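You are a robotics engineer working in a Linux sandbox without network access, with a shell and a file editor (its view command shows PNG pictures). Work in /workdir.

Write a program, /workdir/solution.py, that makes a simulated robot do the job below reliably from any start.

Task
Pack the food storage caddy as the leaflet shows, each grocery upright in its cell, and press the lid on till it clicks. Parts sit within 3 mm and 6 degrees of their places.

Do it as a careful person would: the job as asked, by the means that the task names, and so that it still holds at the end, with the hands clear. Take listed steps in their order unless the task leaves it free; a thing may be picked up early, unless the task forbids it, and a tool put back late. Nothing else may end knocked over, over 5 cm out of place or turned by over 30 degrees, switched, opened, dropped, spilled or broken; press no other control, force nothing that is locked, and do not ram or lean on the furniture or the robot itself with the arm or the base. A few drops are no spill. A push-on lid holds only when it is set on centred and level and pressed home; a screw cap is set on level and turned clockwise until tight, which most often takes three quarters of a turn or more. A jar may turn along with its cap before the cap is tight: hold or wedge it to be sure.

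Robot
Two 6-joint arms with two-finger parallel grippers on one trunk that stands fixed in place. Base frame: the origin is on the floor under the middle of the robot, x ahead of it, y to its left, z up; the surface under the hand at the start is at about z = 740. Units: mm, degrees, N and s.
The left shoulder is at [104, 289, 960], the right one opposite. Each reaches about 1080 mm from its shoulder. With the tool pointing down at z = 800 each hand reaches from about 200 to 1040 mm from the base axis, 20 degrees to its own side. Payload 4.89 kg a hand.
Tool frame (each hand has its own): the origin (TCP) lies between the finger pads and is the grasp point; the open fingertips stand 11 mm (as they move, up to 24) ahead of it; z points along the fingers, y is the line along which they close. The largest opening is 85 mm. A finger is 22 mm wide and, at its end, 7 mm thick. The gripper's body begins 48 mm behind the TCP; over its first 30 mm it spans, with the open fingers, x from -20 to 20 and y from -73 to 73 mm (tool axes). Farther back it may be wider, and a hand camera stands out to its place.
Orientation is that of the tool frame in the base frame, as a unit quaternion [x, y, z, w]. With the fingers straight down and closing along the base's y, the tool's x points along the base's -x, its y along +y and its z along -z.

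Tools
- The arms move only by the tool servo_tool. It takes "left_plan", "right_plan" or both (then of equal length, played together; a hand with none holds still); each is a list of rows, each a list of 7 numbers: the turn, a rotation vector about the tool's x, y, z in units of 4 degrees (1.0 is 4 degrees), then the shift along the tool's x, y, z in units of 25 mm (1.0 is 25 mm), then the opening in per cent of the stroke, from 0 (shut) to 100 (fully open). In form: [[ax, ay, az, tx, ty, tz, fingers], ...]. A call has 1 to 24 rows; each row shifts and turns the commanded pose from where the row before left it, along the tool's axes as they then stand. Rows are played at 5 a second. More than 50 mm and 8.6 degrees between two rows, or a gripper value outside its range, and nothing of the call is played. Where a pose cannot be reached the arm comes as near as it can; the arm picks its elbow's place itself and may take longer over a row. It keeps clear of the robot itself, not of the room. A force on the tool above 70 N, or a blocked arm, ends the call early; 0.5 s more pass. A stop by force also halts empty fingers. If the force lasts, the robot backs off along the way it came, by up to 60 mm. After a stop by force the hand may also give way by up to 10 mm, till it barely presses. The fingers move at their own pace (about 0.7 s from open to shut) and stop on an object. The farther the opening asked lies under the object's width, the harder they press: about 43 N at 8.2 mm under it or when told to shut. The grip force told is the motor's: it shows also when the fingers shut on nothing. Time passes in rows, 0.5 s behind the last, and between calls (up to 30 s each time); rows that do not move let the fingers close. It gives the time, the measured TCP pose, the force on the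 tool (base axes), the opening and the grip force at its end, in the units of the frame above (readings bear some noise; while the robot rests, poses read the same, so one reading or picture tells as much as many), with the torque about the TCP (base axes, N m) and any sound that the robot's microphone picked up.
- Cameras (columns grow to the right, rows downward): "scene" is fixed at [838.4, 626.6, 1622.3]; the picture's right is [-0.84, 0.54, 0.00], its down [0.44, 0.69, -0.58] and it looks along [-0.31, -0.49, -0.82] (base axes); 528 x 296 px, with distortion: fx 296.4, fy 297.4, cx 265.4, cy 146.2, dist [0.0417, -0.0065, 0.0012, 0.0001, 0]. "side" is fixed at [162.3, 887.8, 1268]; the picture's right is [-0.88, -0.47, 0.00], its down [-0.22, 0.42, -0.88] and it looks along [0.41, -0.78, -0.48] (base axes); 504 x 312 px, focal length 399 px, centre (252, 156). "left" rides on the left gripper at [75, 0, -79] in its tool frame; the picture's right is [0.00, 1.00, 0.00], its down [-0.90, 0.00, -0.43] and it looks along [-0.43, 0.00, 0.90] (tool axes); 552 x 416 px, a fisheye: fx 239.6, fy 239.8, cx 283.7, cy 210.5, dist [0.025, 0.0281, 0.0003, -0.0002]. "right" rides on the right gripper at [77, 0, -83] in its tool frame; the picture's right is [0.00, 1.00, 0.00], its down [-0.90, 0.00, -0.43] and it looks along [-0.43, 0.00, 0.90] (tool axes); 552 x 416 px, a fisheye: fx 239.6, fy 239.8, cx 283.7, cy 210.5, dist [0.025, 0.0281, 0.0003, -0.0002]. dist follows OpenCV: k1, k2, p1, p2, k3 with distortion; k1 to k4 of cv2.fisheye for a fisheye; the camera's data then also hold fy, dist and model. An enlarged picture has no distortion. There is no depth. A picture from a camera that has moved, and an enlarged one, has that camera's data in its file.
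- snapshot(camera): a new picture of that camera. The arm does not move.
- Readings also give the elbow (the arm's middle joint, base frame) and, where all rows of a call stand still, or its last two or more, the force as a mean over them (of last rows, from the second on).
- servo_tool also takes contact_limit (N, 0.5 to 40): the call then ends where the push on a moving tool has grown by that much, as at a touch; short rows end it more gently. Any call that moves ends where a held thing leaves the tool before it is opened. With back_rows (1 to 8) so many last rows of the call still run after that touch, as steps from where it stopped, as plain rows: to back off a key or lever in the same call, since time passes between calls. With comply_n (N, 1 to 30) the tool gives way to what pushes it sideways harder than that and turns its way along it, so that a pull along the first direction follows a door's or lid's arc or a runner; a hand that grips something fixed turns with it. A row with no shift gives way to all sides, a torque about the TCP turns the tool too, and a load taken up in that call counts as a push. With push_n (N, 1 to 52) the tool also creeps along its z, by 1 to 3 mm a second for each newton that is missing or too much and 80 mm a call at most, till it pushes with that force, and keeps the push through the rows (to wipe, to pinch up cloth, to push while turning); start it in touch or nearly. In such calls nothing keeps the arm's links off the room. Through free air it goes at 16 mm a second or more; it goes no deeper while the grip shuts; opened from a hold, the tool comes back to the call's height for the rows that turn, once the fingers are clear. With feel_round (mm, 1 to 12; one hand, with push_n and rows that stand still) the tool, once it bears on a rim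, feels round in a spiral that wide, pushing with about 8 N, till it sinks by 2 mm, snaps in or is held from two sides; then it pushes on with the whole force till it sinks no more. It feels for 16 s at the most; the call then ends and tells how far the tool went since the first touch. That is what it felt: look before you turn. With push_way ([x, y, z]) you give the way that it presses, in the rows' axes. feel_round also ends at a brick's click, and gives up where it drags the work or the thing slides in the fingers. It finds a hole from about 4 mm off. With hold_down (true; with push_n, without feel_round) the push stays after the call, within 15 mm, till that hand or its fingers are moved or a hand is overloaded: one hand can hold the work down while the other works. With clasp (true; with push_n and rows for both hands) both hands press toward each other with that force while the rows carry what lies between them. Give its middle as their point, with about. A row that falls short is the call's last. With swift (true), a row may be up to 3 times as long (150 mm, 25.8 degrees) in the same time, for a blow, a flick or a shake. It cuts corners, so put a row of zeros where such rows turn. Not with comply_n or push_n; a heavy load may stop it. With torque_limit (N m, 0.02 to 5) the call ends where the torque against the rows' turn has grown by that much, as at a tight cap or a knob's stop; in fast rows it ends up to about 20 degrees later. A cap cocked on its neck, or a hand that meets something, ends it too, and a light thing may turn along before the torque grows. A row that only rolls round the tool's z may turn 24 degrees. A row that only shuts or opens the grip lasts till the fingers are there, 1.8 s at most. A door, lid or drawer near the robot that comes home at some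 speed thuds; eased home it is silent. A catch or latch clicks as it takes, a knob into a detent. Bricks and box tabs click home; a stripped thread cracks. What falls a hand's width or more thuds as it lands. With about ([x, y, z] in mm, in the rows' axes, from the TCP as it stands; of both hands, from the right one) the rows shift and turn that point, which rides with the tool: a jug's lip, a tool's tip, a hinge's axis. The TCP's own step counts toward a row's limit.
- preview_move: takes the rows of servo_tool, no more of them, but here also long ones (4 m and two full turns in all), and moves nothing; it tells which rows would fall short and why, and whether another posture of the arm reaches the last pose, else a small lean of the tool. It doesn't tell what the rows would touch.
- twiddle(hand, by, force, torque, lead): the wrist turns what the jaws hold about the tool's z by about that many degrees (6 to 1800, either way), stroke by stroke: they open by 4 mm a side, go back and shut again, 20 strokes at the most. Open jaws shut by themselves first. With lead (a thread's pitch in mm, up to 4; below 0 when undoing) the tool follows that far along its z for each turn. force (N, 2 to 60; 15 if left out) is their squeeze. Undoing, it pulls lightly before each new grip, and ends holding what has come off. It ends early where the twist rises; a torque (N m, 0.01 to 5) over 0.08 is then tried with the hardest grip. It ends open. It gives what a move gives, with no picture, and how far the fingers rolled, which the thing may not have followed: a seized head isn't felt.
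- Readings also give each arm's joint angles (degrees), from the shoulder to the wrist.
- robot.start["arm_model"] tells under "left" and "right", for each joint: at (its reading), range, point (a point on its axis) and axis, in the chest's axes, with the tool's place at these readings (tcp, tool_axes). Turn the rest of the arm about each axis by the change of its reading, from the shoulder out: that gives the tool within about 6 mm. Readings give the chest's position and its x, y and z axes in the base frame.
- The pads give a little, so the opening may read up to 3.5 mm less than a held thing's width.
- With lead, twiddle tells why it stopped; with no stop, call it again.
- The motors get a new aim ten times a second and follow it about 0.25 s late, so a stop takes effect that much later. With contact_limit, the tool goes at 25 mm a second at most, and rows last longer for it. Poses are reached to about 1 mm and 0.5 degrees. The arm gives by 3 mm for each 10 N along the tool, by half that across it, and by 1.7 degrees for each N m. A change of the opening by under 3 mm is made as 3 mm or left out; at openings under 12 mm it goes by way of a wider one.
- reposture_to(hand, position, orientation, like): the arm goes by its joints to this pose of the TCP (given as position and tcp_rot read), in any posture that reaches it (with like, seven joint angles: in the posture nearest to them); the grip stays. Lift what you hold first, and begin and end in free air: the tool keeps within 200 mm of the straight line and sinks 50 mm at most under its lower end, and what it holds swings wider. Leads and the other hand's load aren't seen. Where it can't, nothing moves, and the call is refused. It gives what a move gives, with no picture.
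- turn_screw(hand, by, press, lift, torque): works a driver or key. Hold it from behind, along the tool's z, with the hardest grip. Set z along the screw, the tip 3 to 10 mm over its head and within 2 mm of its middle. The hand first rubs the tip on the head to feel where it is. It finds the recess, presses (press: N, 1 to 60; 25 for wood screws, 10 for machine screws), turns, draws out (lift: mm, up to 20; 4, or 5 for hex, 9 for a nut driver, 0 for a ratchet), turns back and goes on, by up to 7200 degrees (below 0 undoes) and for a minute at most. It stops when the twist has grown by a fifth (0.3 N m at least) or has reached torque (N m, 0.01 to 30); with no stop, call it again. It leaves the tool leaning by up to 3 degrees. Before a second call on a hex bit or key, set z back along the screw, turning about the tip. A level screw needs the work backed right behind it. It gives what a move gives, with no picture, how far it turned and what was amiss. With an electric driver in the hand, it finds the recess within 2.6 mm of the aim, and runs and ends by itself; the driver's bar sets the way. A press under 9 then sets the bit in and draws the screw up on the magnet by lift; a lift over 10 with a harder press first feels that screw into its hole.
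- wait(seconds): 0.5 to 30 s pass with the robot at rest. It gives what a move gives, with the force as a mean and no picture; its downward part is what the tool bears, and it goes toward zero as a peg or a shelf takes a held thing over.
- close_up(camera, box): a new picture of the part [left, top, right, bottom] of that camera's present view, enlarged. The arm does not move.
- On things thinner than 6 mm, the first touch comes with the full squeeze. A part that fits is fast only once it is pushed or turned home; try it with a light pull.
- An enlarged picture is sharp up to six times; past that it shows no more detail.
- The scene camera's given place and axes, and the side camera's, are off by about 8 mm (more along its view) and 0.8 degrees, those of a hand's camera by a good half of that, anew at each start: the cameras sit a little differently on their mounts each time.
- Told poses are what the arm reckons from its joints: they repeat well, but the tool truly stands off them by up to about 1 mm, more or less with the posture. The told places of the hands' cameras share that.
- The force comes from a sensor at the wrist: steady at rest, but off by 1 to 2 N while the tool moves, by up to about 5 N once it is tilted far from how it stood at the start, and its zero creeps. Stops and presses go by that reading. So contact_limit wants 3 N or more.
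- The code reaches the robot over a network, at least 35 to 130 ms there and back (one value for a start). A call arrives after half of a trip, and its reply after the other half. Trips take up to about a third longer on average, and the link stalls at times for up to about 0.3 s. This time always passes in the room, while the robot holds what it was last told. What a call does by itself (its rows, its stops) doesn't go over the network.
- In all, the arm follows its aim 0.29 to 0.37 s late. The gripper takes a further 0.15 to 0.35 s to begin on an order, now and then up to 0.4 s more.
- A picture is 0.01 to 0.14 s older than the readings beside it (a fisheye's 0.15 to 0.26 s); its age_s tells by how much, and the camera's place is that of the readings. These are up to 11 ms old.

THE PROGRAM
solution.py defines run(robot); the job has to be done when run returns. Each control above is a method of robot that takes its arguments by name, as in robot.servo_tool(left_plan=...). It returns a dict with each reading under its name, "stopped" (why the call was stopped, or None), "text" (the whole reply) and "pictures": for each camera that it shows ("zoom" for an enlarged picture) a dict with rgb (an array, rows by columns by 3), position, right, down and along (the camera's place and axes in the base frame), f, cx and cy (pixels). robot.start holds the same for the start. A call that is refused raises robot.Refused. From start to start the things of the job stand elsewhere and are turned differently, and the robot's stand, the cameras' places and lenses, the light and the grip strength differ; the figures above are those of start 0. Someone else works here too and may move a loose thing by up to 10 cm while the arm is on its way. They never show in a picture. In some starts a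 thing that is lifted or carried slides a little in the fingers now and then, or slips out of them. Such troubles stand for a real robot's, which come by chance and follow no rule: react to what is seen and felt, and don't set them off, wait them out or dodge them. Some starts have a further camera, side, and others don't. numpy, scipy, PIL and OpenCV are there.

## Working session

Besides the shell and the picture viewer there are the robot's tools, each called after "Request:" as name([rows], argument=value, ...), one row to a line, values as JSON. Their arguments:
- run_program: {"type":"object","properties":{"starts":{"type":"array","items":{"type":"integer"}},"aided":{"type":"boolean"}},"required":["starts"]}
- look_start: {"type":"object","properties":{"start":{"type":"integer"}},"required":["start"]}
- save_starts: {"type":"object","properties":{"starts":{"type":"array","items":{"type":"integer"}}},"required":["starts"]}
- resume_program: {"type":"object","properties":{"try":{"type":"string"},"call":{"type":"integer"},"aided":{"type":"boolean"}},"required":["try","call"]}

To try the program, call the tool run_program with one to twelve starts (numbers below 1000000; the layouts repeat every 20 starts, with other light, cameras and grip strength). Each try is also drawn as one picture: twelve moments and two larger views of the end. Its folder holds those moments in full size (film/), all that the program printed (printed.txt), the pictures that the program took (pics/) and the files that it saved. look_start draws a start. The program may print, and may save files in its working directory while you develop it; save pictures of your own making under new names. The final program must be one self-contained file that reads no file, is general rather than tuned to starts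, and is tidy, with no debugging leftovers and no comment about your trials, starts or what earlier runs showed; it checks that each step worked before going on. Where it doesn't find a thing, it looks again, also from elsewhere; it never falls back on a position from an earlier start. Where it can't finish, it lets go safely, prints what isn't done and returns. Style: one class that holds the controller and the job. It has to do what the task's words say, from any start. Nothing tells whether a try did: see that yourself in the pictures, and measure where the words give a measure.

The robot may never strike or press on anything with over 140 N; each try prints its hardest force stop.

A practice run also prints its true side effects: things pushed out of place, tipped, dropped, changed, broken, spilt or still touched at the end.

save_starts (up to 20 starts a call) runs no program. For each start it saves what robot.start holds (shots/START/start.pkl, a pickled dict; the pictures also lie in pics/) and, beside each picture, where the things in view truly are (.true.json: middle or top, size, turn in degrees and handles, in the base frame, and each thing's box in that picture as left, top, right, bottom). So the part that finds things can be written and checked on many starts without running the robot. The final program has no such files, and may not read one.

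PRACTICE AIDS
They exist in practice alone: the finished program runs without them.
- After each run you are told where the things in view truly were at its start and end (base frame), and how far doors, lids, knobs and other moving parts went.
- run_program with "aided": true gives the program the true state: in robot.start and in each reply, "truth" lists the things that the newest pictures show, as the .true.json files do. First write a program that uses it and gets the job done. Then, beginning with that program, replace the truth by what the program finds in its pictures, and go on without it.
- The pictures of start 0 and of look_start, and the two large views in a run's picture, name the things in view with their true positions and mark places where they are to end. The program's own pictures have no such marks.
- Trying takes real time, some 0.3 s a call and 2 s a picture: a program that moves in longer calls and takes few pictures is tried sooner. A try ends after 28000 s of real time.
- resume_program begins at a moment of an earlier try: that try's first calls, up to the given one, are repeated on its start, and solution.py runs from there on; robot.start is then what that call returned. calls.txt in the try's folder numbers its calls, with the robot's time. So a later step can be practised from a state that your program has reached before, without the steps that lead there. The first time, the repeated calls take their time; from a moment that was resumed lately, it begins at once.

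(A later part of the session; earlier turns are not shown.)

```bash
cd /workdir && sed -n 460,900p dev/main.py
```

```text
            views.append(self.snapshot())
        return views

    def look_round(self, spot, views):
        """Pictures of a spot on the table from many sides."""
        return self.pictures_from([self.aim_camera((*spot, TABLE), distance + 70 * bool(self.held), yaw, lean)
                                   for distance, yaw, lean in views])

    def survey(self, hand):
        """Pictures of this hand's half of the table."""
        self.use(hand)
        side = SIDE[hand]
        corners = [(470, 0, 0), (760, 40, 60), (810, 200, 0), (790, 340, -70), (480, 350, -30)]
        return (self.look_round((645, 190 * side), STEEP)
                + self.pictures_from([downward((x, y * side, 1060), yaw * side, -5) for x, y, yaw in corners]))

    def calibrate(self, views):
        """Finds how a hand's camera truly sits: rays to the same speck have to meet."""
        hand = views[0].hand
        sift = cv2.SIFT_create(2000, contrastThreshold=0.015, enable_precise_upscale=True)
        specks = []
        for view in views:
            points, codes = sift.detectAndCompute(cv2.cvtColor(view.rgb, cv2.COLOR_RGB2GRAY), None)
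            small = np.array([point.size < 12 for point in points])
            specks.append((self.rays(view, [point.pt for point in points])[small],
                           np.sqrt(codes / codes.sum(1, keepdims=True))[small]))
        pairs = [((specks[i][0][best.queryIdx], specks[j][0][best.trainIdx]), (i, j))
                 for i, j in combinations(range(len(views)), 2)
                 for best, second in cv2.BFMatcher().knnMatch(specks[i][1], specks[j][1], k=2)
                 if best.distance < 0.75 * second.distance]
        rays, which = map(np.array, zip(*pairs))
        told = np.array([view.told for view in views])

        def meeting(change):
            eyes = (told @ self.mount[hand] @ pose(change[:3], change[3:]))[which]
            first, second = np.einsum("nkij,nkj->kni", eyes[..., :3, :3], rays)
            base = eyes[:, 1, :3, 3] - eyes[:, 0, :3, 3]
            normal, across = np.cross(first, second), np.cross(base, second)
            miss = 400 * (base * normal).sum(1) / np.hypot(norm(np.cross(base, first), axis=1), norm(across, axis=1))
            distance = (across * normal).sum(1) / ((normal ** 2).sum(1) + 1e-12)
            return miss, distance, eyes[:, 0, 2, 3] + first[:, 2] * distance

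        change = np.zeros(6)
        miss, distance, height = meeting(change)
        sound = (abs(miss) < 20) & (abs(distance - 425) < 275) & (abs(height - TABLE - 110) < 150)
        rays, which = rays[sound], which[sound]
        for scale in (4, 1, 0.4):
            change = least_squares(lambda trial: meeting(trial)[0], change, loss="cauchy", f_scale=scale).x
        if (abs(meeting(change)[0]) < 1.5).sum() < 100:
            raise RuntimeError(f"the {hand} camera could not be calibrated")
        self.mount[hand] = self.mount[hand] @ pose(change[:3], change[3:])

    # ---------------------------------------------------------------- finding things from afar

    def colours(self, view):
        """Sorts the pixels of a whole picture by their colour against the table's."""
        if not hasattr(view, "colours"):
            tool = view.told @ inv(self.bracket[view.hand])
            load = [placed(tool @ inv(view.held.grip), view.held.kind.body)] if view.held else []
            view.clear = self.unhidden(view, load)
            logs = np.log(cv2.GaussianBlur(view.rgb.astype(np.float32), (0, 0), 0.6) + 6)
            spots = self.project(view, box(range(300, 900, 10), range(-450, 400, 10), [TABLE]))
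            table = self.sample(logs, spots)[0][self.sample(view.clear, spots)[0] > 0.99]
            split = np.array([[1, 0, 0], [-1, -1, 1], [0, 1, 0]])
            usual = np.median(table, 0)
            for _ in range(4):
                off = norm((table - usual) @ split * (1, 1, 0.3), axis=1)
                usual = np.median(table[off <= np.percentile(off, 45)], 0)
            view.table = np.exp(usual) - 6
            red, blue, light = np.moveaxis((logs - usual) @ split, -1, 0)
            view.colours = {
                "green": (red < -0.27) & (blue < -0.15),
                "blue": (blue > 0.35) & (red < 0.3),
                "red": (red > 0.75) & (blue > -0.6),
                "red or green": (red > 0.45) | (red < -0.27) & (blue < -0.15),
                "yellow": (red > 0.15) & (red < 0.7) & (blue < 0),
                "wood": (red > 0.22) & (red < 0.7) & (blue < -0.03) & (blue > -0.5),
                "grey": (red > 0.05) & (red < 0.3) & (blue > 0.06) & (blue < 0.3) & (light > -0.6),
                "cream": ((red > 0.11) & (red < 0.32) & (blue > -0.14) & (blue < 0.2) & (light > -0.4)
                          & ((red - blue > 0.09) | (light > 0.2))),
                "other": np.hypot(red, blue) > 0.085}
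        return view.colours

    def share(self, views, colour, points):
        """For each point, the share of the pictures in which it has this colour."""
        found = seen = 0
        for view in views:
            mask = self.colours(view)[colour].astype(np.float32)
            pixels = self.project(view, points)
            weight = self.sample(view.clear, pixels) * 400 ** 2 / ((points - self.eye(view)[:3, 3]) ** 2).sum(-1)
            found, seen = found + weight * self.sample(mask, pixels), seen + weight
        return (found / np.maximum(seen, 0.5)).astype(np.float32)

    def candidates(self, name, views, middle=(630, -20), half=(370, 520)):
        """Poses in an area at which the pictures seem to show such a thing, best first."""
        kind, cell = KINDS[name], 3.0
        xs, ys = np.meshgrid(*[np.arange(m - h, m + h, cell) for m, h in zip(middle, half)], indexing="ij")
        layers = [self.share(views, colour, np.dstack([xs, ys, np.full(xs.shape, TABLE + height)])) ** 2
                  for colour, height, *_ in kind.marks]

        best, best_yaw = np.full(xs.shape, -1.0), np.zeros(xs.shape)
        for yaw in range(0, max(kind.period, 1), 3):
            score = 0
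            for layer, (_, _, half_x, half_y, weight, against) in zip(layers, kind.marks):
                size = int((np.hypot(half_x, half_y or 0) + 24) / cell)
                gap = outside(*np.mgrid[-size:size + 1, -size:size + 1] * cell, yaw, half_x, half_y)
                patch, border = np.clip(0.5 - gap / cell, 0, 1), (gap > 6) & (gap < 16)
                score = score + cv2.filter2D(layer, -1, weight * patch / patch.sum() - against * border / border.sum())
            best_yaw[score > best] = yaw
            best = np.maximum(best, score)
        found = []
        while best.max() > 0.2 and len(found) < 6:
            at = np.unravel_index(best.argmax(), best.shape)
            found.append(pose((xs[at], ys[at], TABLE + kind.base), (0, 0, best_yaw[at])))
            best[outside(xs - xs[at], ys - ys[at], best_yaw[at], *kind.footprint) < 22] = -1
        return found

    def contrast(self, view, mask, weight, corners, reach):
        """For convex point sets: how much a mask falls across their outlines, and how long these are."""
        flat = np.clip(self.project(view, corners), -20, np.add(mask.shape[::-1], 20)).astype(np.float32)
        angles = np.radians(np.arange(0, 360, 18))
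        rim = np.take_along_axis(flat, (flat @ np.array([np.cos(angles), np.sin(angles)])).argmax(1)[..., None], 1)
        sides = np.roll(rim, -1, 1) - rim
        lengths = norm(sides, axis=-1)
        spots = rim[:, :, None] + sides[:, :, None] * np.linspace(0.08, 0.92, 6)[:, None]
        outward = (sides[..., ::-1] * (reach, -reach) / (lengths[..., None] + 1e-6))[:, :, None]
        mask = cv2.GaussianBlur(mask, (0, 0), 0.6 * reach)
        inner, outer, trust = [self.sample(image, (spots + way * outward).reshape(len(rim), -1, 2))
                               for image, way in ((mask, -1), (mask, 1), (weight, 0))]
        fall = ((inner - outer) * trust).reshape(spots.shape[:3]).mean(-1)
        return np.array([(fall * lengths).sum(1), lengths.sum(1)])

    def locate(self, thing, views, middle, half):
        """The pose in an area, upright or not, at which the pictures best show a thing, and its score."""
        kind, chance, count = thing.kind, self.chance, 8000
        pivot, layers = kind.parts[0][1].mean(0), []
        twins = [placed(other.pose, pivot) for other in self.others(thing) if other.kind is kind]
        taken = KDTree(np.vstack([self.foreign.data, *twins]))
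        for view, (colour, corners) in product(views, kind.parts):
            alike = [placed(other.pose, points) for other in self.others(thing)
                     for tone, points in other.kind.parts if tone == colour]
            mask = self.colours(view)[colour].astype(np.float32)
            weight = cv2.erode(view.clear * (0.25 + 0.75 * self.unhidden(view, alike)), np.ones((7, 7)))
            layers.append((view, mask, weight, corners - pivot))

        def rated(turns, centres, reach):
            axes = turns.inv().as_matrix()
            foot = centres[:, 2] + ((kind.body - pivot) @ axes)[..., 2].min(1) - TABLE
            centres = centres + np.outer(np.maximum(0, -foot), (0, 0, 1))
            fall, length = sum(self.contrast(*layer, corners @ axes + centres[:, None], reach)
                               for *layer, corners in layers)
            overlap = np.maximum(0, 1 - taken.query(centres)[0] / (8 if thing.thin else 30))
            return centres, fall / (length + 50) - np.maximum(0, foot) / 1000 - 0.2 * overlap

        grid = box(*[np.linspace(m - h, m + h, 70) for m, h in zip(middle, half)], TABLE + np.arange(2, 130, 9))
        odds = self.share(views, kind.parts[0][0], grid.reshape(-1, 70, 3)).ravel().astype(float) ** 6 + 1e-9
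        tilts = chance.choice((0, 90, 90, 180), count) + chance.normal(size=count) * chance.choice((0, 30), count)
        rolls = chance.choice([0] if thing.thin else [0, 90, 180, 270], count)
        turns = Rotation.from_euler("ZXZ", np.c_[chance.uniform(0, 360, count), tilts, rolls], degrees=True)
        seats = np.array([self.caddy.pose @ step.seat @ pose(pivot) for step in self.steps])
        turns = Rotation.concatenate([turns, Rotation.from_matrix(seats[:, :3, :3])])
        centres, scores = rated(turns, np.r_[chance.choice(grid, count, p=odds / odds.sum()), seats[:, :3, 3]], 7)
        for keep, size, reach in np.geomspace((200, 12, 7), (4, 0.7, 1.5), 30):
            keep, tries = int(keep), int(max(8, 200 / keep))
            parents = np.repeat(np.argsort(-scores)[:keep], tries)
            nudges = chance.normal(0, size, (len(parents), 2, 3)) * chance.integers(2, size=(len(parents), 2, 3))
            nudges[::tries] = nudges[1::tries] = 0
            nudges[1::tries, 1] = 120 * np.eye(3)[chance.integers(3, size=keep)]
            turns = turns[parents] * Rotation.from_rotvec(1.5 * nudges[:, 1], degrees=True)
            centres, scores = rated(turns, centres[parents] + 0.6 * nudges[:, 0], reach)
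            best = scores.reshape(keep, tries).argmax(1) + np.arange(keep) * tries
            turns, centres, scores = turns[best], centres[best], scores[best]
        best = scores.argmax()
        return pose(centres[best], turns[best].as_rotvec(degrees=True)) @ pose(-pivot), scores[best]

    def right_way_up(self, thing):
        """The pose of a saltine stack, turned on its head if the name on its faces reads that way."""
        word = lettering("SALTINE", 37, 6)
        ways = sorted((thing.pose, thing.pose @ pose((0, 0, thing.kind.height), (180, 0, 0))), key=lambda at: -at[2, 2])
        middle = ways[0] @ pose((0, 0, thing.kind.height / 2))
        across, up = np.meshgrid(np.arange(-26, 26, 0.25), np.arange(18, -18, -0.25))
        votes = np.array([0.02, 0])
        for yaw, lean in ((70, 20), (0, 20), (0, -25), (-70, 20)):
            self.stand_at(self.aim_camera(middle[:3, 3], 280, yaw, lean))
            view = self.close_up(placed(thing.pose, thing.kind.body))
            for turn in range(0, 360, 90):
                face = middle @ pose(turn=(0, 0, turn)) @ pose((thing.kind.width / 2, 0, 0))
                sight = placed(inv(face), self.eye(view)[:3, 3])
                if sight[0] > 0.3 * norm(sight):
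                    matches = []
                    for slant in np.linspace(-0.2, 0.2, 5):
                        pixels = self.project(view, placed(face, np.dstack([0 * up, across, up + slant * across])))
                        seen = self.sample(view.rgb[..., 1].astype(np.float32), pixels)
                        ink = cv2.GaussianBlur(seen, (0, 0), 10) - seen
                        matches.append([cv2.matchTemplate(ink, way, cv2.TM_CCOEFF_NORMED).max()
                                        for way in (word, cv2.flip(word, -1))])
                    votes += np.max(matches, 0) ** 3
        self.note("votes", votes)
        return ways[votes.argmax()]

    # ---------------------------------------------------------------- measuring things from near

    def edge_points(self, view, outlines, at, solids):
        """Visible points along outlines: pixel, outward normal, and how each moves with the pose."""
        nudges = [at @ pose(*np.split(nudge, 2)) for nudge in np.eye(6) * 0.1]
        for corners, tint in outlines:
            flat = self.project(view, placed(at, corners))
            order = cv2.convexHull(flat.astype(np.float32), returnPoints=False)[:, 0]
            ring = np.r_[order, order[0]]
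            along = np.r_[0, np.cumsum(norm(np.diff(corners[ring], axis=0), axis=1))]
            marks = np.arange(0.5, along[-1], 1.0)
            points = np.transpose([np.interp(marks, along, axis) for axis in corners[ring].T])
            normals = np.diff(flat[ring], axis=0)[np.searchsorted(along, marks) - 1, ::-1] * (1, -1)
            normals /= norm(normals, axis=1, keepdims=True) + 1e-9
            spots = placed(at, points)
            pixels = self.project(view, spots)
            slopes = np.stack([self.project(view, placed(nudged, points)) - pixels for nudged in nudges], -1) * 10
            keep = self.sample(view.clear, pixels)[0] > 0.99
            sight = spots[:, None] + (self.eye(view)[:3, 3] - spots[:, None]) * np.arange(0.02, 0.7, 0.02)[:, None]
            for where, kind, margin in solids:
                x, y, z = np.moveaxis(placed(inv(where), sight), -1, 0)
                depth = np.maximum(outside(x, y, 0, *kind.footprint), np.maximum(-z, z - kind.body[:, 2].max()))
                keep &= depth.min(1) > margin
            if keep.any():
                yield tint, pixels[keep], normals[keep], slopes[keep]

    def fit(self, view, kind, guess, spread, outlines, solids=()):
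        """Lays a thing's outlines on the edges in a picture: its pose, and how much of them is there."""
        view.clear = self.unhidden(view)
        scale = view.focal[0] / placed(inv(self.eye(view)) @ guess, (0, 0, kind.height))[2]
        relative = (view.rgb / self.table_colour[view.hand]).astype(np.float32)

        def edge_strength(blur):
            down, right = np.gradient(cv2.GaussianBlur(relative, (0, 0), blur) * (-2.5 * blur), axis=(0, 1))

            def strength(tint, pixels, normals):
                fall = self.sample(right, pixels) * normals[..., :1] + self.sample(down, pixels) * normals[..., 1:]
                return (fall @ tint[0] if tint[0] else norm(fall, axis=-1)) / tint[1]
            return strength

        def edges(at):
            return self.edge_points(view, outlines, at, [(at, kind, -1.2), *solids])

        trials = np.random.default_rng(0).uniform(-1, 1, (5000, 6)) * spread
        trials[:2000] *= np.linspace(0, 1, 2000)[:, None]
        scores, strength = np.zeros(len(trials)), edge_strength(0.9 * scale)
        for tint, pixels, normals, slopes in edges(guess):
            moved = pixels[::2] + np.einsum("nij,tj->tni", slopes[::2], trials, optimize=True)
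            scores += np.clip(strength(tint, moved, normals[::2]), 0, 1).sum(1)
        change = trials[scores.argmax()]

        support, strength = 0.0, edge_strength(max(1.2, 0.25 * scale))
        for window in (2.0, 1.4, 1.0, 0.7, 0.5, 0.5):
            offsets = np.linspace(-2.5, 2.5, 51) * window
            rows, misses, strengths = [], [], []
            for tint, pixels, normals, slopes in edges(guess @ pose(change[:3], change[3:])):
                fall = strength(tint, pixels[:, None] + normals[:, None] * offsets[:, None] * scale, normals[:, None])
                peaks = np.zeros_like(fall)
                peaks[:, 1:-1] = fall[:, 1:-1] * (fall[:, 1:-1] >= np.maximum(fall[:, :-2], fall[:, 2:]))
                best = (np.clip(peaks, 0, 1.5) * np.exp(-0.5 * (offsets / window) ** 2)).argmax(1)
                rows.append(np.einsum("ni,nij->nj", normals, slopes) / scale)
                misses.append(offsets[best])
                strengths.append(np.clip(peaks[np.arange(len(best)), best], 0, 1))
            if sum(map(len, rows)) < 30:
                return guess, 0.0
            rows, misses, strengths = map(np.concatenate, (rows, misses, strengths))
            weights = strengths ** 2 / (1 + (misses / window) ** 2) ** 2
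            prior = (1.5 / spread) ** 2
            change = change + np.linalg.solve(rows.T * weights @ rows + np.diag(prior),
                                              rows.T @ (weights * misses) - prior * change)
            support = np.mean((strengths > 0.4) & (abs(misses) < 0.7))
        return guess @ pose(change[:3], change[3:]), support

    def measure(self, thing, *spreads):
        """Takes a thing's pose from a close picture; tells whether it is there.

        A later, wider spread is believed only if it fits better than the one before.
        """
        view = self.close_up(placed(thing.pose, self.surroundings(thing.kind)))
        solids = [(self.pose_in_hand(view) if other is self.held else other.pose, other.kind,
                   -1.2 if other.state == "packed" else 2)
                  for other in self.others(thing) if other.name not in ("caddy", "lid")
                  and not (thing is self.caddy and other.thin and other is not self.held)]
        outlines = thing.kind.outlines
        if thing is self.caddy and self.held and self.held.name == "lid":
            outlines = outlines + [(placed(inv(thing.pose) @ other.pose, corners), tint) for other in self.things
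                                   if other.name in ("jar", "saltine stack") for corners, tint in other.kind.outlines]
        best, needed = None, 0.55
        for spread in spreads:
            guess = thing.pose if spread is OFFERED else levelled(thing.pose)
            found, support = self.fit(view, thing.kind, guess, spread, outlines, solids)
            if support > needed:
                best, needed = found, support + 0.04
            if needed > 1:
                break
        if best is not None:
            self.update(thing, best)
        return best is not None

    def update(self, thing, at):
        if thing is self.caddy:
            for other in self.things[1:]:
                if other is not self.held and self.in_caddy(other):
                    other.pose = at @ inv(thing.pose) @ other.pose
        thing.pose = at

    def in_caddy(self, thing):
        x, y, _ = placed(inv(self.caddy.pose), thing.pose[:3, 3])
        return outside(x, y, 0, *self.caddy.kind.footprint) < 0

    @staticmethod
    def surroundings(kind):
        points = np.vstack([corners for corners, _ in kind.outlines + (kind.carried or [])])
        return points + np.sign(points) * (6, 6, 0)

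    def pose_in_hand(self, view):
        return view.told @ inv(self.bracket[view.hand]) @ inv(self.held.grip)

    def measure_held(self):
        """Sees how the carried thing now sits in the fingers; tells whether it could."""
        thing = self.held
        if thing.thin and thing.grip[0, 3] < -20:  # behind the fingers, where only the other hand sees it
            return True
        view = self.close_up(placed(self.tool(self.hand) @ inv(thing.grip), self.surroundings(thing.kind)))
        guess = self.pose_in_hand(view)
        for spread in {"short partition": [EDGE_ON], "long partition": [HELD]}.get(thing.name, [HELD, ASKEW]):
            found, support = self.fit(view, thing.kind, guess, spread, thing.kind.carried or thing.kind.outlines)
            if support > 0.65:
                thing.grip = inv(found) @ guess @ thing.grip
                return True
        return False

    def show_held(self):
        """Has the other hand see how a partition sits in the fingers: its own hand sees only its edge."""
        holder, thing = self.hand, self.held
        self.travel(self.handier(holder, pose(MEETING), thing.grip) @ thing.grip, rest=2)
        found = guess = self.tool(holder) @ inv(thing.grip)
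        self.hand, self.held = OTHER[holder], None
        try:
            self.stand_at(self.aim_camera(placed(guess, (0, 0, 25)), 300, 90 * SIDE[holder], 45))
            view = self.close_up(placed(guess, thing.kind.body * (1.2, 1, 1.4)))
        finally:
            self.use(holder)
            self.held = thing
        faces = [(corners, thing.kind.outlines[0][1]) for _, corners in thing.kind.parts]
        for _ in range(3):
            found, support = self.fit(view, thing.kind, found, FACE_ON, faces)
        if support < 0.55:
            self.set_down()
            raise self.mislaid(thing, "did not sit well in the fingers")
        slide = inv(found) @ guess
        thing.grip = pose(slide[:3, 3] * (1, 0, 1), turn_of(slide) * (0, 1, 0)) @ thing.grip

    # ---------------------------------------------------------------- keeping track

    def others(self, thing):
        return [other for other in self.things if other is not thing and other.state != "lost"]

    def packed(self):
        return [thing for thing in self.things if thing.state == "packed"]

    def steps_left(self):
        return [step for step in self.steps if all(thing.step is not step for thing in self.packed())]

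    @staticmethod
    def mislaid(thing, why):
        """Marks a thing as one to be looked for, and gives the setback to raise."""
        thing.state = "lost"
        return RuntimeError(f"the {thing.name} {why}")

    def with_label_in_front(self, at, views):
        """The caddy's pose, turned about if its label is on the other wall."""
        label = box(range(-30, 31, 5), [-68], (26, 30, 34))
        return max((at, at @ pose(turn=(0, 0, 180))),
                   key=lambda way: self.share(views, "yellow", placed(way, label)).mean())

    def take_stock(self):
        """Calibrates both cameras and finds the caddy and all that goes into it."""
        self.use("right")
        self.views = []
        for hand in SIDE:
            views = self.survey(hand)
            self.calibrate(views)
            for view in views:
                self.colours(view)
            self.table_colour[hand] = np.median([view.table for view in views], 0)
            self.views += views
        names = ["caddy"] + [name for name, _, _ in LEAFLET]
        for name in dict.fromkeys(names):
            found = self.candidates(name, self.views)[:names.count(name)]
            found += [pose((630, 0, TABLE))] * (names.count(name) - len(found))
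            self.things += [SimpleNamespace(name=name, kind=KINDS[name], pose=at, thin="partition" in name,
                                            state="standing", step=None, origin=None, tried=[]) for at in found]
        self.caddy, partitions = self.things[0], [thing.pose for thing in self.things if thing.thin]
        middle = np.mean(partitions, 0)[:2, 3]
        self.rack = SimpleNamespace(kind=RACK, pose=pose((*middle, TABLE), (0, 0, yaw_of(partitions[0]))))
        self.map_foreign_things()
        if not self.recognise_caddy(self.views):
            self.search_caddy()

    def map_foreign_things(self):
        """Notes all else that stands on the table: the columns through which no picture shows the table."""
        grid = box(range(300, 1000, 10), range(-660, 660, 10), TABLE + np.arange(10, 250, 10)).reshape(-1, 24, 3)
        grid = grid[np.all([outside(*placed(inv(known.pose), grid[:, 0]).T[:2], 0, *known.kind.footprint) > 20
                            for known in self.things + [self.rack]], 0)]
        self.foreign = KDTree(grid[np.minimum.accumulate(self.share(self.views, "other", grid), 1) > 0.85])

    def recognise_caddy(self, views, *area):
        """Takes a close look at each place where the pictures seem to show the caddy."""
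        last = self.caddy.pose
        for guess in self.candidates("caddy", views, *area)[:3]:
            self.update(self.caddy, self.with_label_in_front(guess, views))
            self.use_for(guess[:2, 3])
            self.stand_at(downward((*guess[:2, 3], self.level() + 20)))
            if self.measure(self.caddy, STANDING):
                return True
        self.update(self.caddy, last)
        return False

    def search_caddy(self):
        """Looks for the caddy round the place where it was, then farther off; gives the setback to raise."""
        print("Looking for the caddy.")
        spot = self.caddy.pose[:2, 3]
        for shift in ((0, 0), (0, 200), (0, -200)):
            if self.recognise_caddy(self.look_round(spot + shift, STEEP), spot + shift, (260, 260)):
                return RuntimeError("the caddy was not where it had been")
        raise LookupError("the caddy cannot be found")

    def search(self, thing):
        """Looks for a thing round its last place and, failing that, all over the table, till two looks agree."""
        print(f"Looking for the {thing.name}.")
        origin, thing.origin, middle = thing.origin, None, (0, 0, thing.kind.height / 2)
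        if thing.thin and origin is not None and tilt_of(origin) < 1 and apart(thing.pose, origin) < 20:
            thing.pose, thing.state = origin, "standing"
            return
        spot = placed(thing.pose, middle) + (0, 0, 1000)
        for _ in range(7):
            self.use_for(spot[:2])
            at, score = self.locate(thing, self.look_round(spot[:2], ASLANT), spot[:2], (220, 220))
            if score < 0.11:
                at, _ = self.locate(thing, self.survey("left") + self.survey("right"), (600, 0), (400, 560))
```

```bash
cd /workdir && sed -n 900,1400p dev/main.py
```

```text
                at, _ = self.locate(thing, self.survey("left") + self.survey("right"), (600, 0), (400, 560))
            elif norm(placed(at, middle) - spot) < 10:
                break
            spot = placed(at, middle)
        else:
            raise LookupError(f"the {thing.name} cannot be found")
        thing.pose = at
        if thing.name == "saltine stack":
            thing.pose = self.right_way_up(thing)
        stands = thing.pose[2, 2] > 0.995 and thing.pose[2, 3] < TABLE + 5
        thing.state = "standing" if stands and not thing.thin and not self.in_caddy(thing) else "fallen"

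    # ---------------------------------------------------------------- planning

    @staticmethod
    def grip_of(kind, lean):
        """The tool's pose in the frame of a thing that it holds."""
        return downward((0, 0, kind.height - kind.depth), 0, lean) @ pose((0, 0, -fingertip(kind.width)))

    def effort(self, hand, tool):
        """How near a tool pose is to the arm's limits."""
        wrist = self.wrist(hand, tool)
        if wrist.spare < 8 or abs(wrist.roll) > 163:
            return np.inf
        from_other_arm = norm(placed(tool, (0, 0, -242))[:2] - (100, -350 * SIDE[hand]))
        return max(0, 40 - wrist.spare) / 16 + max(0, abs(wrist.roll) - 130) / 30 + max(0, 350 - from_other_arm) / 25

    def strain(self, hand, at, grip):
        """How awkward it is for a hand to hold a thing upright at this pose and to lift it there."""
        tool = raised(at, TABLE + CARRY - at[2, 3]) @ grip
        return self.effort(hand, tool) + (yaw_of(tool) / 100) ** 2 if abs(yaw_of(tool)) <= 110 else np.inf

    def crowding(self, thing, at):
        """How near the open fingers would come to the things round this one."""
        reach = thing.kind.gape / 2 + 12
        x, y, _ = placed(at, box((-11, 0, 11), (-reach, reach), [0])).T
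        room = min(outside(x - other.pose[0, 3], y - other.pose[1, 3], yaw_of(other.pose), *other.kind.footprint).min()
                   for other in self.others(thing))
        return max(0, 20 - room) / 5

    def tightness(self, things, points):
        """How near points come to these things."""
        gaps = []
        for thing in things:
            x, y, z = placed(inv(thing.pose), points).T
            aside = outside(x, y, 0, *thing.kind.footprint)
            gap = np.max([aside, z - thing.kind.body[:, 2].max(), -z], 0)
            gaps.append(np.maximum(gap, np.minimum(-3 - aside, z - FLOOR)) if thing is self.caddy else gap)
            if thing.kind.crest:
                gaps.append(np.max([outside(x, y, 0, *thing.kind.crest), z - thing.kind.height, -z], 0))
        return max(0, 10 - np.min(gaps)) ** 2 / 12

    def plan(self, thing, target):
        """The easiest way for one hand to take a thing to a pose, or to that pose turned about."""
        takes = [upright(thing.pose, yaw_of(thing.pose) + turn) for turn in range(0, 360, thing.kind.period or 15)]
        room = [self.crowding(thing, at) for at in takes]
        best = SimpleNamespace(cost=np.inf)
        for hand, lean in product(SIDE, (0, 8, 15, -8, -15)):
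            grip = self.grip_of(thing.kind, lean)
            costs = np.add([self.strain(hand, at, grip) for at in takes], room)
            cost = costs.min() + self.strain(hand, self.handier(hand, target, grip), grip)
            cost += abs(lean) / 5 + 0.3 * (hand != self.hand)
            if cost < best.cost:
                best = SimpleNamespace(cost=cost, hand=hand, grip=grip, take=takes[costs.argmin()])
        return best

    def handier(self, hand, at, grip):
        """This pose or the same turned about, whichever is easier on the arm."""
        return min((at, at @ pose(turn=(0, 0, 180))), key=lambda way: self.strain(hand, way, grip))

    def holds(self, thing):
        """All ways to close the fingers on a thing as it lies.

        Each is the thing's pose once it is gripped, the tool's pose, the width between the fingers and a cost.
        """
        kind = thing.kind
        for turn in range(0, 360, kind.period or 15):
            at = thing.pose @ pose(turn=(0, 0, turn))
            if thing.thin:
                yield from self.pinches(kind, at)
                continue
            for lean, shallow in product((0, 15, -15), (0, 1)):
                yield at, at @ raised(self.grip_of(kind, lean), 10 * shallow), kind.width, 1.5 * shallow
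            for lean, roll in product((75, 90, 105, 135) if thing.name != "lid" else (), (0, 180)):
                tips = at @ downward((0, 0, 20), 0, -lean) @ pose((0, 0, 12), (0, 0, roll))
                yield at, tips @ pose((0, 0, -fingertip(kind.width))), kind.width, 0

    def pinches(self, kind, at):
        """The holds on a partition: on its faces along its top, which may right it a little, or across its tab."""
        beside = np.arange(kind.footprint[0] - 20, 30, -12)
        for along, lean, skew in product([0, *beside, *-beside], (0, 15, -15), (0, 10, -10, 20, -20)):
            spot, pivot = pose((along, 0, -20 * bool(along))), pose((0, 0, kind.height - kind.depth / 2))
            righted = at @ spot @ pivot @ pose(turn=(skew, 0, 0)) @ inv(spot @ pivot)
            cost = abs(along) / 50 + (along < 0) + abs(skew) / 8
            yield righted, righted @ spot @ self.grip_of(kind, lean), kind.width, cost
        for lean, roll in product((60, 75, 90, 105), (0, 180)):
            tips = at @ pose((0, 0, 54), (lean, 0, 0)) @ downward((0, 11, 0), 90 + roll)
            tips = downward(tips[:3, 3], yaw_of(tips)) if tips[2, 2] < -0.985 else tips
            yield at, tips @ pose((0, 0, -fingertip(TAB))), TAB, 0

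    def plan_retrieval(self, thing, target):
        """The safest way to take a thing that does not stand as it should."""
        best = SimpleNamespace(cost=np.inf)
        for (at, tool, width, cost), hand, margin in product(self.holds(thing), SIDE, (20, 10)):
            if tool[2, 2] > -0.6 or (width != thing.kind.width and margin > 10):
                continue
            grip, bearer = inv(at) @ tool, hand
            cost += self.effort(hand, tool) + self.effort(hand, raised(tool, CARRY)) + tilt_of(tool) / 12 - margin / 20
            cost += 6 * sum(norm(earlier[:3, 3] - tool[:3, 3]) < 14 and abs(earlier[:3, 1] @ tool[:3, 1]) > 0.97
                            for earlier in thing.tried)
            if cost >= best.cost:
                continue
            swept = placed(tool, np.vstack([gripper(width + margin) - (0, 0, back) for back in (0, 12, 25, 45, 70)]))
            cost += self.tightness(self.others(thing) + [self.rack], swept)
            cost += 1.5 * max(0, TABLE + 4 - swept[:, 2].min())
            cost += max(0, 20 - self.foreign.query(swept, distance_upper_bound=20)[0].min()) / 3
            if not self.from_above(grip):
                cost, bearer = cost + 2 + self.plan_meeting(hand, thing, grip).cost, OTHER[hand]
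            top_grip = self.grip_of(thing.kind, 0)
            cost += min(4, self.strain(bearer, self.handier(bearer, target, top_grip), top_grip))
            if cost < best.cost:
                best = SimpleNamespace(cost=cost, hand=hand, at=at, tool=tool, swept=swept,
                                       width=width, gape=width + margin)
        return best

    @staticmethod
    def from_above(grip):
        return grip[2, 2] < -0.8

    def plan_meeting(self, giver, thing, grip):
        """How to hold a thing out so that the other hand can take it by its top; both hands slant inward."""
        sum_way, cross_way = grip[:3, 2] + (0, 0, -1), grip[:3, 2] - (0, 0, -1)
        axes, _ = Rotation.align_vectors([(0, 0, -1), (0, -SIDE[giver], 0)], [sum_way, cross_way])
        offered = pose(turn=axes.as_rotvec(degrees=True)) @ pose((0, 0, -thing.kind.height / 2))
        best = SimpleNamespace(cost=np.inf)
        for turn in (0, 180):
            taking = pose(turn=(0, 0, turn)) @ self.receiving_grip(thing)
            gap = KDTree(placed(grip, gripper(50))).query(placed(taking, gripper(thing.kind.gape)))[0].min()
            for yaw in (0, 25, -25):
                at = pose(MEETING, (0, 0, yaw)) @ offered
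                cost = (self.effort(giver, at @ grip) + self.effort(OTHER[giver], at @ taking)
                        + abs(yaw) / 50 + turn / 360 + max(0, 30 - gap) / 4)
                if cost < best.cost:
                    best = SimpleNamespace(cost=cost, giving=at @ grip, turn=turn)
        return best

    def receiving_grip(self, thing):
        """The grip with which a hand takes a thing from the other one: a partition is taken beside its tab."""
        return pose(np.multiply((48, 0, -22), thing.thin)) @ self.grip_of(thing.kind, 0)

    def halfway_place(self, thing):
        """A free spot on the table where one hand can leave a thing for the other."""
        spots = box(range(380, 760, 20), range(-200, 201, 20), [TABLE])
        around = circles(thing.kind.footprint[0] + 35, 20)[::4]
        clutter = self.share(self.views, "other", spots[:, None] + np.r_[around, around * (0.4, 0.4, 1)]).max(1)

        def cost(spot, mess):
            at = pose(spot)
            return (20 * mess + 10 * max(self.crowding(thing, upright(at, yaw)) for yaw in (0, 45, 90, 135))
                    + sum(self.strain(hand, at, self.grip_of(thing.kind, 0)) for hand in SIDE)
                    + apart(at, self.caddy.pose) / 200)

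        return pose(spots[np.argmin(list(map(cost, spots, clutter)))])

    # ---------------------------------------------------------------- handling

    def pick(self, thing, plan):
        """Picks up a standing thing after two close looks; one that proves to lean is left for retrieving."""
        kind = thing.kind
        self.use(plan.hand)
        floor = TABLE + kind.base
        thing.pose = raised(plan.take, floor - plan.take[2, 3])

        def grasp(height=0):
            yaw = yaw_of(thing.pose if kind.period else plan.take)
            x, y, _ = placed(thing.pose, (0, 0, kind.height - kind.depth))
            return pose((x, y, floor + height), (0, 0, yaw)) @ plan.grip

        for height in (CARRY - 30, kind.depth + 12):
            self.travel(grasp(height) @ pose((-40 * thing.thin, 0, 0)), opening=STROKE, rest=2)
            if not self.measure(thing, LEANING if thing.thin else STANDING):
                raise self.mislaid(thing, "is not where it was")
        if tilt_of(thing.pose) > 5:
            thing.state = "fallen"
            raise RuntimeError(f"the {thing.name} leans")
        self.go(grasp(kind.depth + 12), opening=kind.gape, rest=4)
        if self.move(grasp(), step=5, contact_limit=6, rest=1):
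            raise self.mislaid(thing, "was in the fingers' way")
        self.clasp(thing, kind.width, kind.gape)
        thing.grip, thing.origin, self.held = plan.grip, grasp() @ inv(plan.grip), thing
        self.go(grasp(20), step=10)
        self.go(grasp(CARRY), step=30)

    def clasp(self, thing, width, gape):
        """Shuts the fingers on a thing where the hand stands."""
        self.move(self.aim[self.hand], opening=max(0, width - 9), rest=3)
        span = self.reading[self.hand + "_gripper_width"]
        if not -min(4, width / 2) < span - width < 4:
            self.move(self.aim[self.hand], opening=gape, rest=3)
            self.move(self.aim[self.hand] @ pose((0, 0, -40)), step=15)
            raise self.mislaid(thing, "was not caught by the fingers")
        thing.free, self.heard = max(width + 10, thing.kind.free), ""

    def make_room(self, plan):
        """Sets a packed grocery aside that is in the way of this hold and easier to take; tells whether it did."""
        for other in self.packed():
            if not other.thin and self.tightness([other], plan.swept) > 5:
                removal = self.plan_retrieval(other, other.pose)
                if removal.cost < plan.cost - 3:
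                    self.retrieve(other, removal)
                    self.set_down()
                    return True
        return False

    def retrieve(self, thing, plan):
        """Picks up a thing that has fallen, leans, lies on something or stands in the caddy."""
        self.use(plan.hand)
        thing.tried.append(plan.tool)
        self.opening[self.hand] = plan.gape
        self.travel(plan.tool @ pose((0, 0, -70)), contact_limit=8, rest=2)
        beyond = 5 * (plan.width != thing.kind.width)
        if not self.move(plan.tool @ pose((0, 0, -6)), step=4, contact_limit=5):
            self.move(plan.tool @ pose((0, 0, beyond)), step=1.2, contact_limit=4)
        if (inv(self.tool(self.hand)) @ plan.tool)[2, 3] > 7:
            self.move(plan.tool @ pose((0, 0, -60)), step=15)
            raise self.mislaid(thing, "could not be got at")
        tool = self.aim[self.hand]
        self.clasp(thing, plan.width, plan.gape)
        thing.grip, thing.state, self.held = inv(plan.at) @ tool, "standing", thing
        thing.origin = None if self.from_above(thing.grip) else plan.at
        self.go(tool @ pose((0, 0, -18)), step=6)
        self.go(raised(self.aim[self.hand], CARRY), step=20)

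    def hand_over(self, thing):
        """Passes a thing that is held by its side to the other hand, which takes it by its top."""
        giver, kind = self.hand, thing.kind
        plan, top_grip = self.plan_meeting(giver, thing, thing.grip), self.receiving_grip(thing)
        self.travel(plan.giving, rest=2)
        thing.pose = self.let_go().pose @ pose(turn=(0, 0, plan.turn))
        self.hand = OTHER[giver]
        try:
            for back in (100, 45):
                self.travel(thing.pose @ top_grip @ pose((0, 0, -back)), opening=70, rest=2)
            self.measure(thing, OFFERED)
            tool = thing.pose @ top_grip
            self.go(tool @ pose((0, 0, -35)), opening=kind.gape + 4, rest=3)
            self.go(tool, step=5, contact_limit=6, rest=1)
            self.clasp(thing, kind.width, kind.gape)
        except RuntimeError:
            self.move(self.aim[self.hand] @ pose((0, 0, -60)))
            self.use(giver)
            self.held = thing
            self.set_down()
            raise self.mislaid(thing, "could not be passed to the other hand")
        self.hand = giver
        self.go(self.aim[giver], opening=self.reading[giver + "_gripper_width"] + 14, rest=3)
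        self.go(self.aim[giver] @ pose((0, 0, -70)), step=15)
        self.use(OTHER[giver])
        thing.grip, thing.origin, self.held = top_grip, None, thing

    def fetch(self, name, target):
        """Picks up the handiest thing of this name that is not yet packed; one that went astray comes first."""
        loose = [thing for thing in self.things if thing.name == name and thing.state != "packed"]
        loose = [thing for thing in loose if thing.state != "standing"][:1] or loose
        if loose[0].state == "lost":
            self.search(loose[0])
        while loose[0].state == "fallen":
            plan = self.plan_retrieval(loose[0], target)
            if plan.cost == np.inf:
                raise self.mislaid(loose[0], "lies out of reach")
            if not self.make_room(plan):
                return self.retrieve(loose[0], plan)
        plan, thing = min(((self.plan(thing, target), thing) for thing in loose), key=lambda pair: pair[0].cost)
        if plan.cost == np.inf:
            plan = self.plan(thing, self.halfway_place(thing))
        if plan.cost == np.inf:
            raise self.mislaid(thing, "stands out of reach")
        return self.pick(thing, plan)

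    def lower(self, at):
        """Lets the held thing down till it touches; tells how far above this pose that is."""
        tool = at @ self.held.grip
        if not self.move(raised(tool, 3), step=4, contact_limit=5):
            self.move(raised(tool, -6), step=1.2, contact_limit=4)
        return self.tool(self.hand)[2, 3] - tool[2, 3]

    def let_go(self):
        thing, self.held = self.held, None
        thing.pose = self.tool(self.hand) @ inv(thing.grip)
        return thing

    def release(self):
        thing = self.let_go()
        self.go(self.aim[self.hand], opening=thing.free, rest=3)
        self.go(raised(self.aim[self.hand], thing.kind.depth + 25), step=15)

    def set_down(self):
        """Puts the held thing back where it came from or, if it has no such place, on a free spot."""
        thing, at = self.held, self.held.origin
        if at is None:
            at = self.handier(self.hand, self.halfway_place(thing), thing.grip)
        self.travel(raised(at, 35) @ thing.grip)
        self.lower(at)
        self.release()
        if thing.thin:
            thing.state = "lost"

    def put(self, seat):
        """Brings the held thing down on a pose given in the caddy's frame."""
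        thing = self.held
        target = self.handier(self.hand, self.caddy.pose @ seat, thing.grip)
        if self.strain(self.hand, target, thing.grip) > 100:
            thing.origin = None
            self.set_down()
            raise RuntimeError(f"the {thing.name} is left for the other hand")
        seat = inv(self.caddy.pose) @ target

        def place(height):
            at = levelled(self.caddy.pose) @ seat
            return raised(at, TABLE + height - at[2, 3])

        for height in (CARRY, 82 if thing.thin else 100):
            self.travel(place(height) @ thing.grip, rest=2)
            if not self.measure_held():
                if not thing.thin:
                    self.set_down()
                    thing.state = "lost"
                raise RuntimeError(f"the {thing.name} does not sit well in the fingers")
            if not self.measure(self.caddy, STEADY, STANDING):
                raise self.search_caddy()
        self.go(place(height) @ thing.grip)
        near = 66 if thing.thin or thing.name == "lid" else 24
        self.go(place(near) @ thing.grip, step=4.5, contact_limit=5)
        self.settle(place(near) @ thing.grip)
        short = self.lower(place(seat[2, 3]))
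        self.note("short", short)
        if short > 18:
            raise RuntimeError(f"the {thing.name} does not go down")

    def press_lid(self):
        """Presses the lid straight down till it clicks."""
        for force in (40, 52):
            way = (-self.tool(self.hand)[2, :3]).tolist()
            self.move(self.aim[self.hand], rest=20, push_n=force, push_way=way)
            self.aim[self.hand] = self.tool(self.hand)
            self.note("pressed", self.reading.get("heard"), self.tool(self.hand)[2, 3])
            if "snap" in self.heard or "click" in self.heard:
                return
        raise RuntimeError("the lid did not click")

    def inspect(self, thing):
        """Looks whether a packed thing sits in its place; if it does not, its step is to be done again."""
        step = thing.step
        for shift in ((-30, 0, -45), (-50, 0, -95)) if thing.thin else ((0, 0, 0), (-20, 0, -50)):
            tool = self.handier(self.hand, self.caddy.pose @ step.seat, thing.grip) @ thing.grip
            self.travel(raised(tool, thing.kind.depth + 25) @ pose(shift), roughly=True, opening=STROKE, rest=4)
            steady = self.measure(self.caddy, STEADY, STANDING)
            thing.pose = self.caddy.pose @ step.seat
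            if self.measure(thing, SEATED):
                break
        else:
            raise self.mislaid(thing, "is not seen in its place") if steady else self.search_caddy()
        error = inv(self.caddy.pose @ step.seat) @ thing.pose
        self.note("RESULT", thing.name, error[:3, 3], turn_of(error))
        askew = abs(wrapped(yaw_of(error), thing.kind.period)) if thing.kind.period else 0
        if norm(error[:2, 3]) > step.tolerance or abs(error[2, 3]) > 4 or askew > 4:
            thing.state = "fallen"
            step.tolerance += 0.2
            raise RuntimeError(f"the {thing.name} does not sit in its place")
        step.tolerance = max(step.tolerance, 2.6)

    def review(self):
        """Looks again at all that is packed and could still be set right."""
        packed = self.packed()
        for thing in reversed(packed):
            if not thing.thin or thing.name == packed[-1].name:
                at = self.handier(self.hand, self.caddy.pose @ thing.step.seat, thing.grip)
                if self.strain(self.hand, at, thing.grip) == np.inf:
                    self.use(OTHER[self.hand])
                self.inspect(thing)

    def attempt(self, step):
        """Makes one attempt at a step of the leaflet, going on from where the last one ended."""
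        self.rise()
        step.stuck = step.stuck + 1 if self.held else 0
        if self.held and (step.stuck >= 3 or self.held.name != step.name):
            self.set_down()
            self.review()
        elif step.name == "lid" and not self.held and self.things[-1].state == "standing":
            self.review()
        if not self.held:
            self.fetch(step.name, self.caddy.pose @ step.seat)
        thing = self.held
        if not self.from_above(thing.grip):
            self.hand_over(thing)
        elif thing.thin and step.attempts > 1:
            self.show_held()
        self.put(step.seat)
        if step.name == "lid":
            self.press_lid()
        self.release()
        thing.state, thing.step = "packed", step
        if step.name != "lid":
            self.inspect(thing)

    def pack(self, step):
        if step.attempts == ATTEMPTS:
            raise RuntimeError(f"the {step.name} could not be put in its place")
        step.attempts += 1
        try:
            self.attempt(step)
        except self.setbacks as setback:
            print(f"Setback: {setback}.")
            self.note("SETBACK", setback)

    def withdraw(self):
        """Sets down what is still held and takes the hand clear."""
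        for _ in range(3):
            with suppress(*self.setbacks):
                if self.held:
                    self.set_down()
                return self.park()
        print(f"The {self.hand} hand could not be taken clear.")

    def do_job(self):
        try:
            self.take_stock()
            while self.steps_left():
                self.pack(self.steps_left()[0])
            print("The caddy is packed and its lid has clicked.")
        except (LookupError, *self.setbacks) as trouble:
            print(f"Stopped: {trouble}. Not done: {', '.join(step.name for step in self.steps_left())}.")
        self.withdraw()


def run(robot):
    CaddyPacker(robot).do_job()
```

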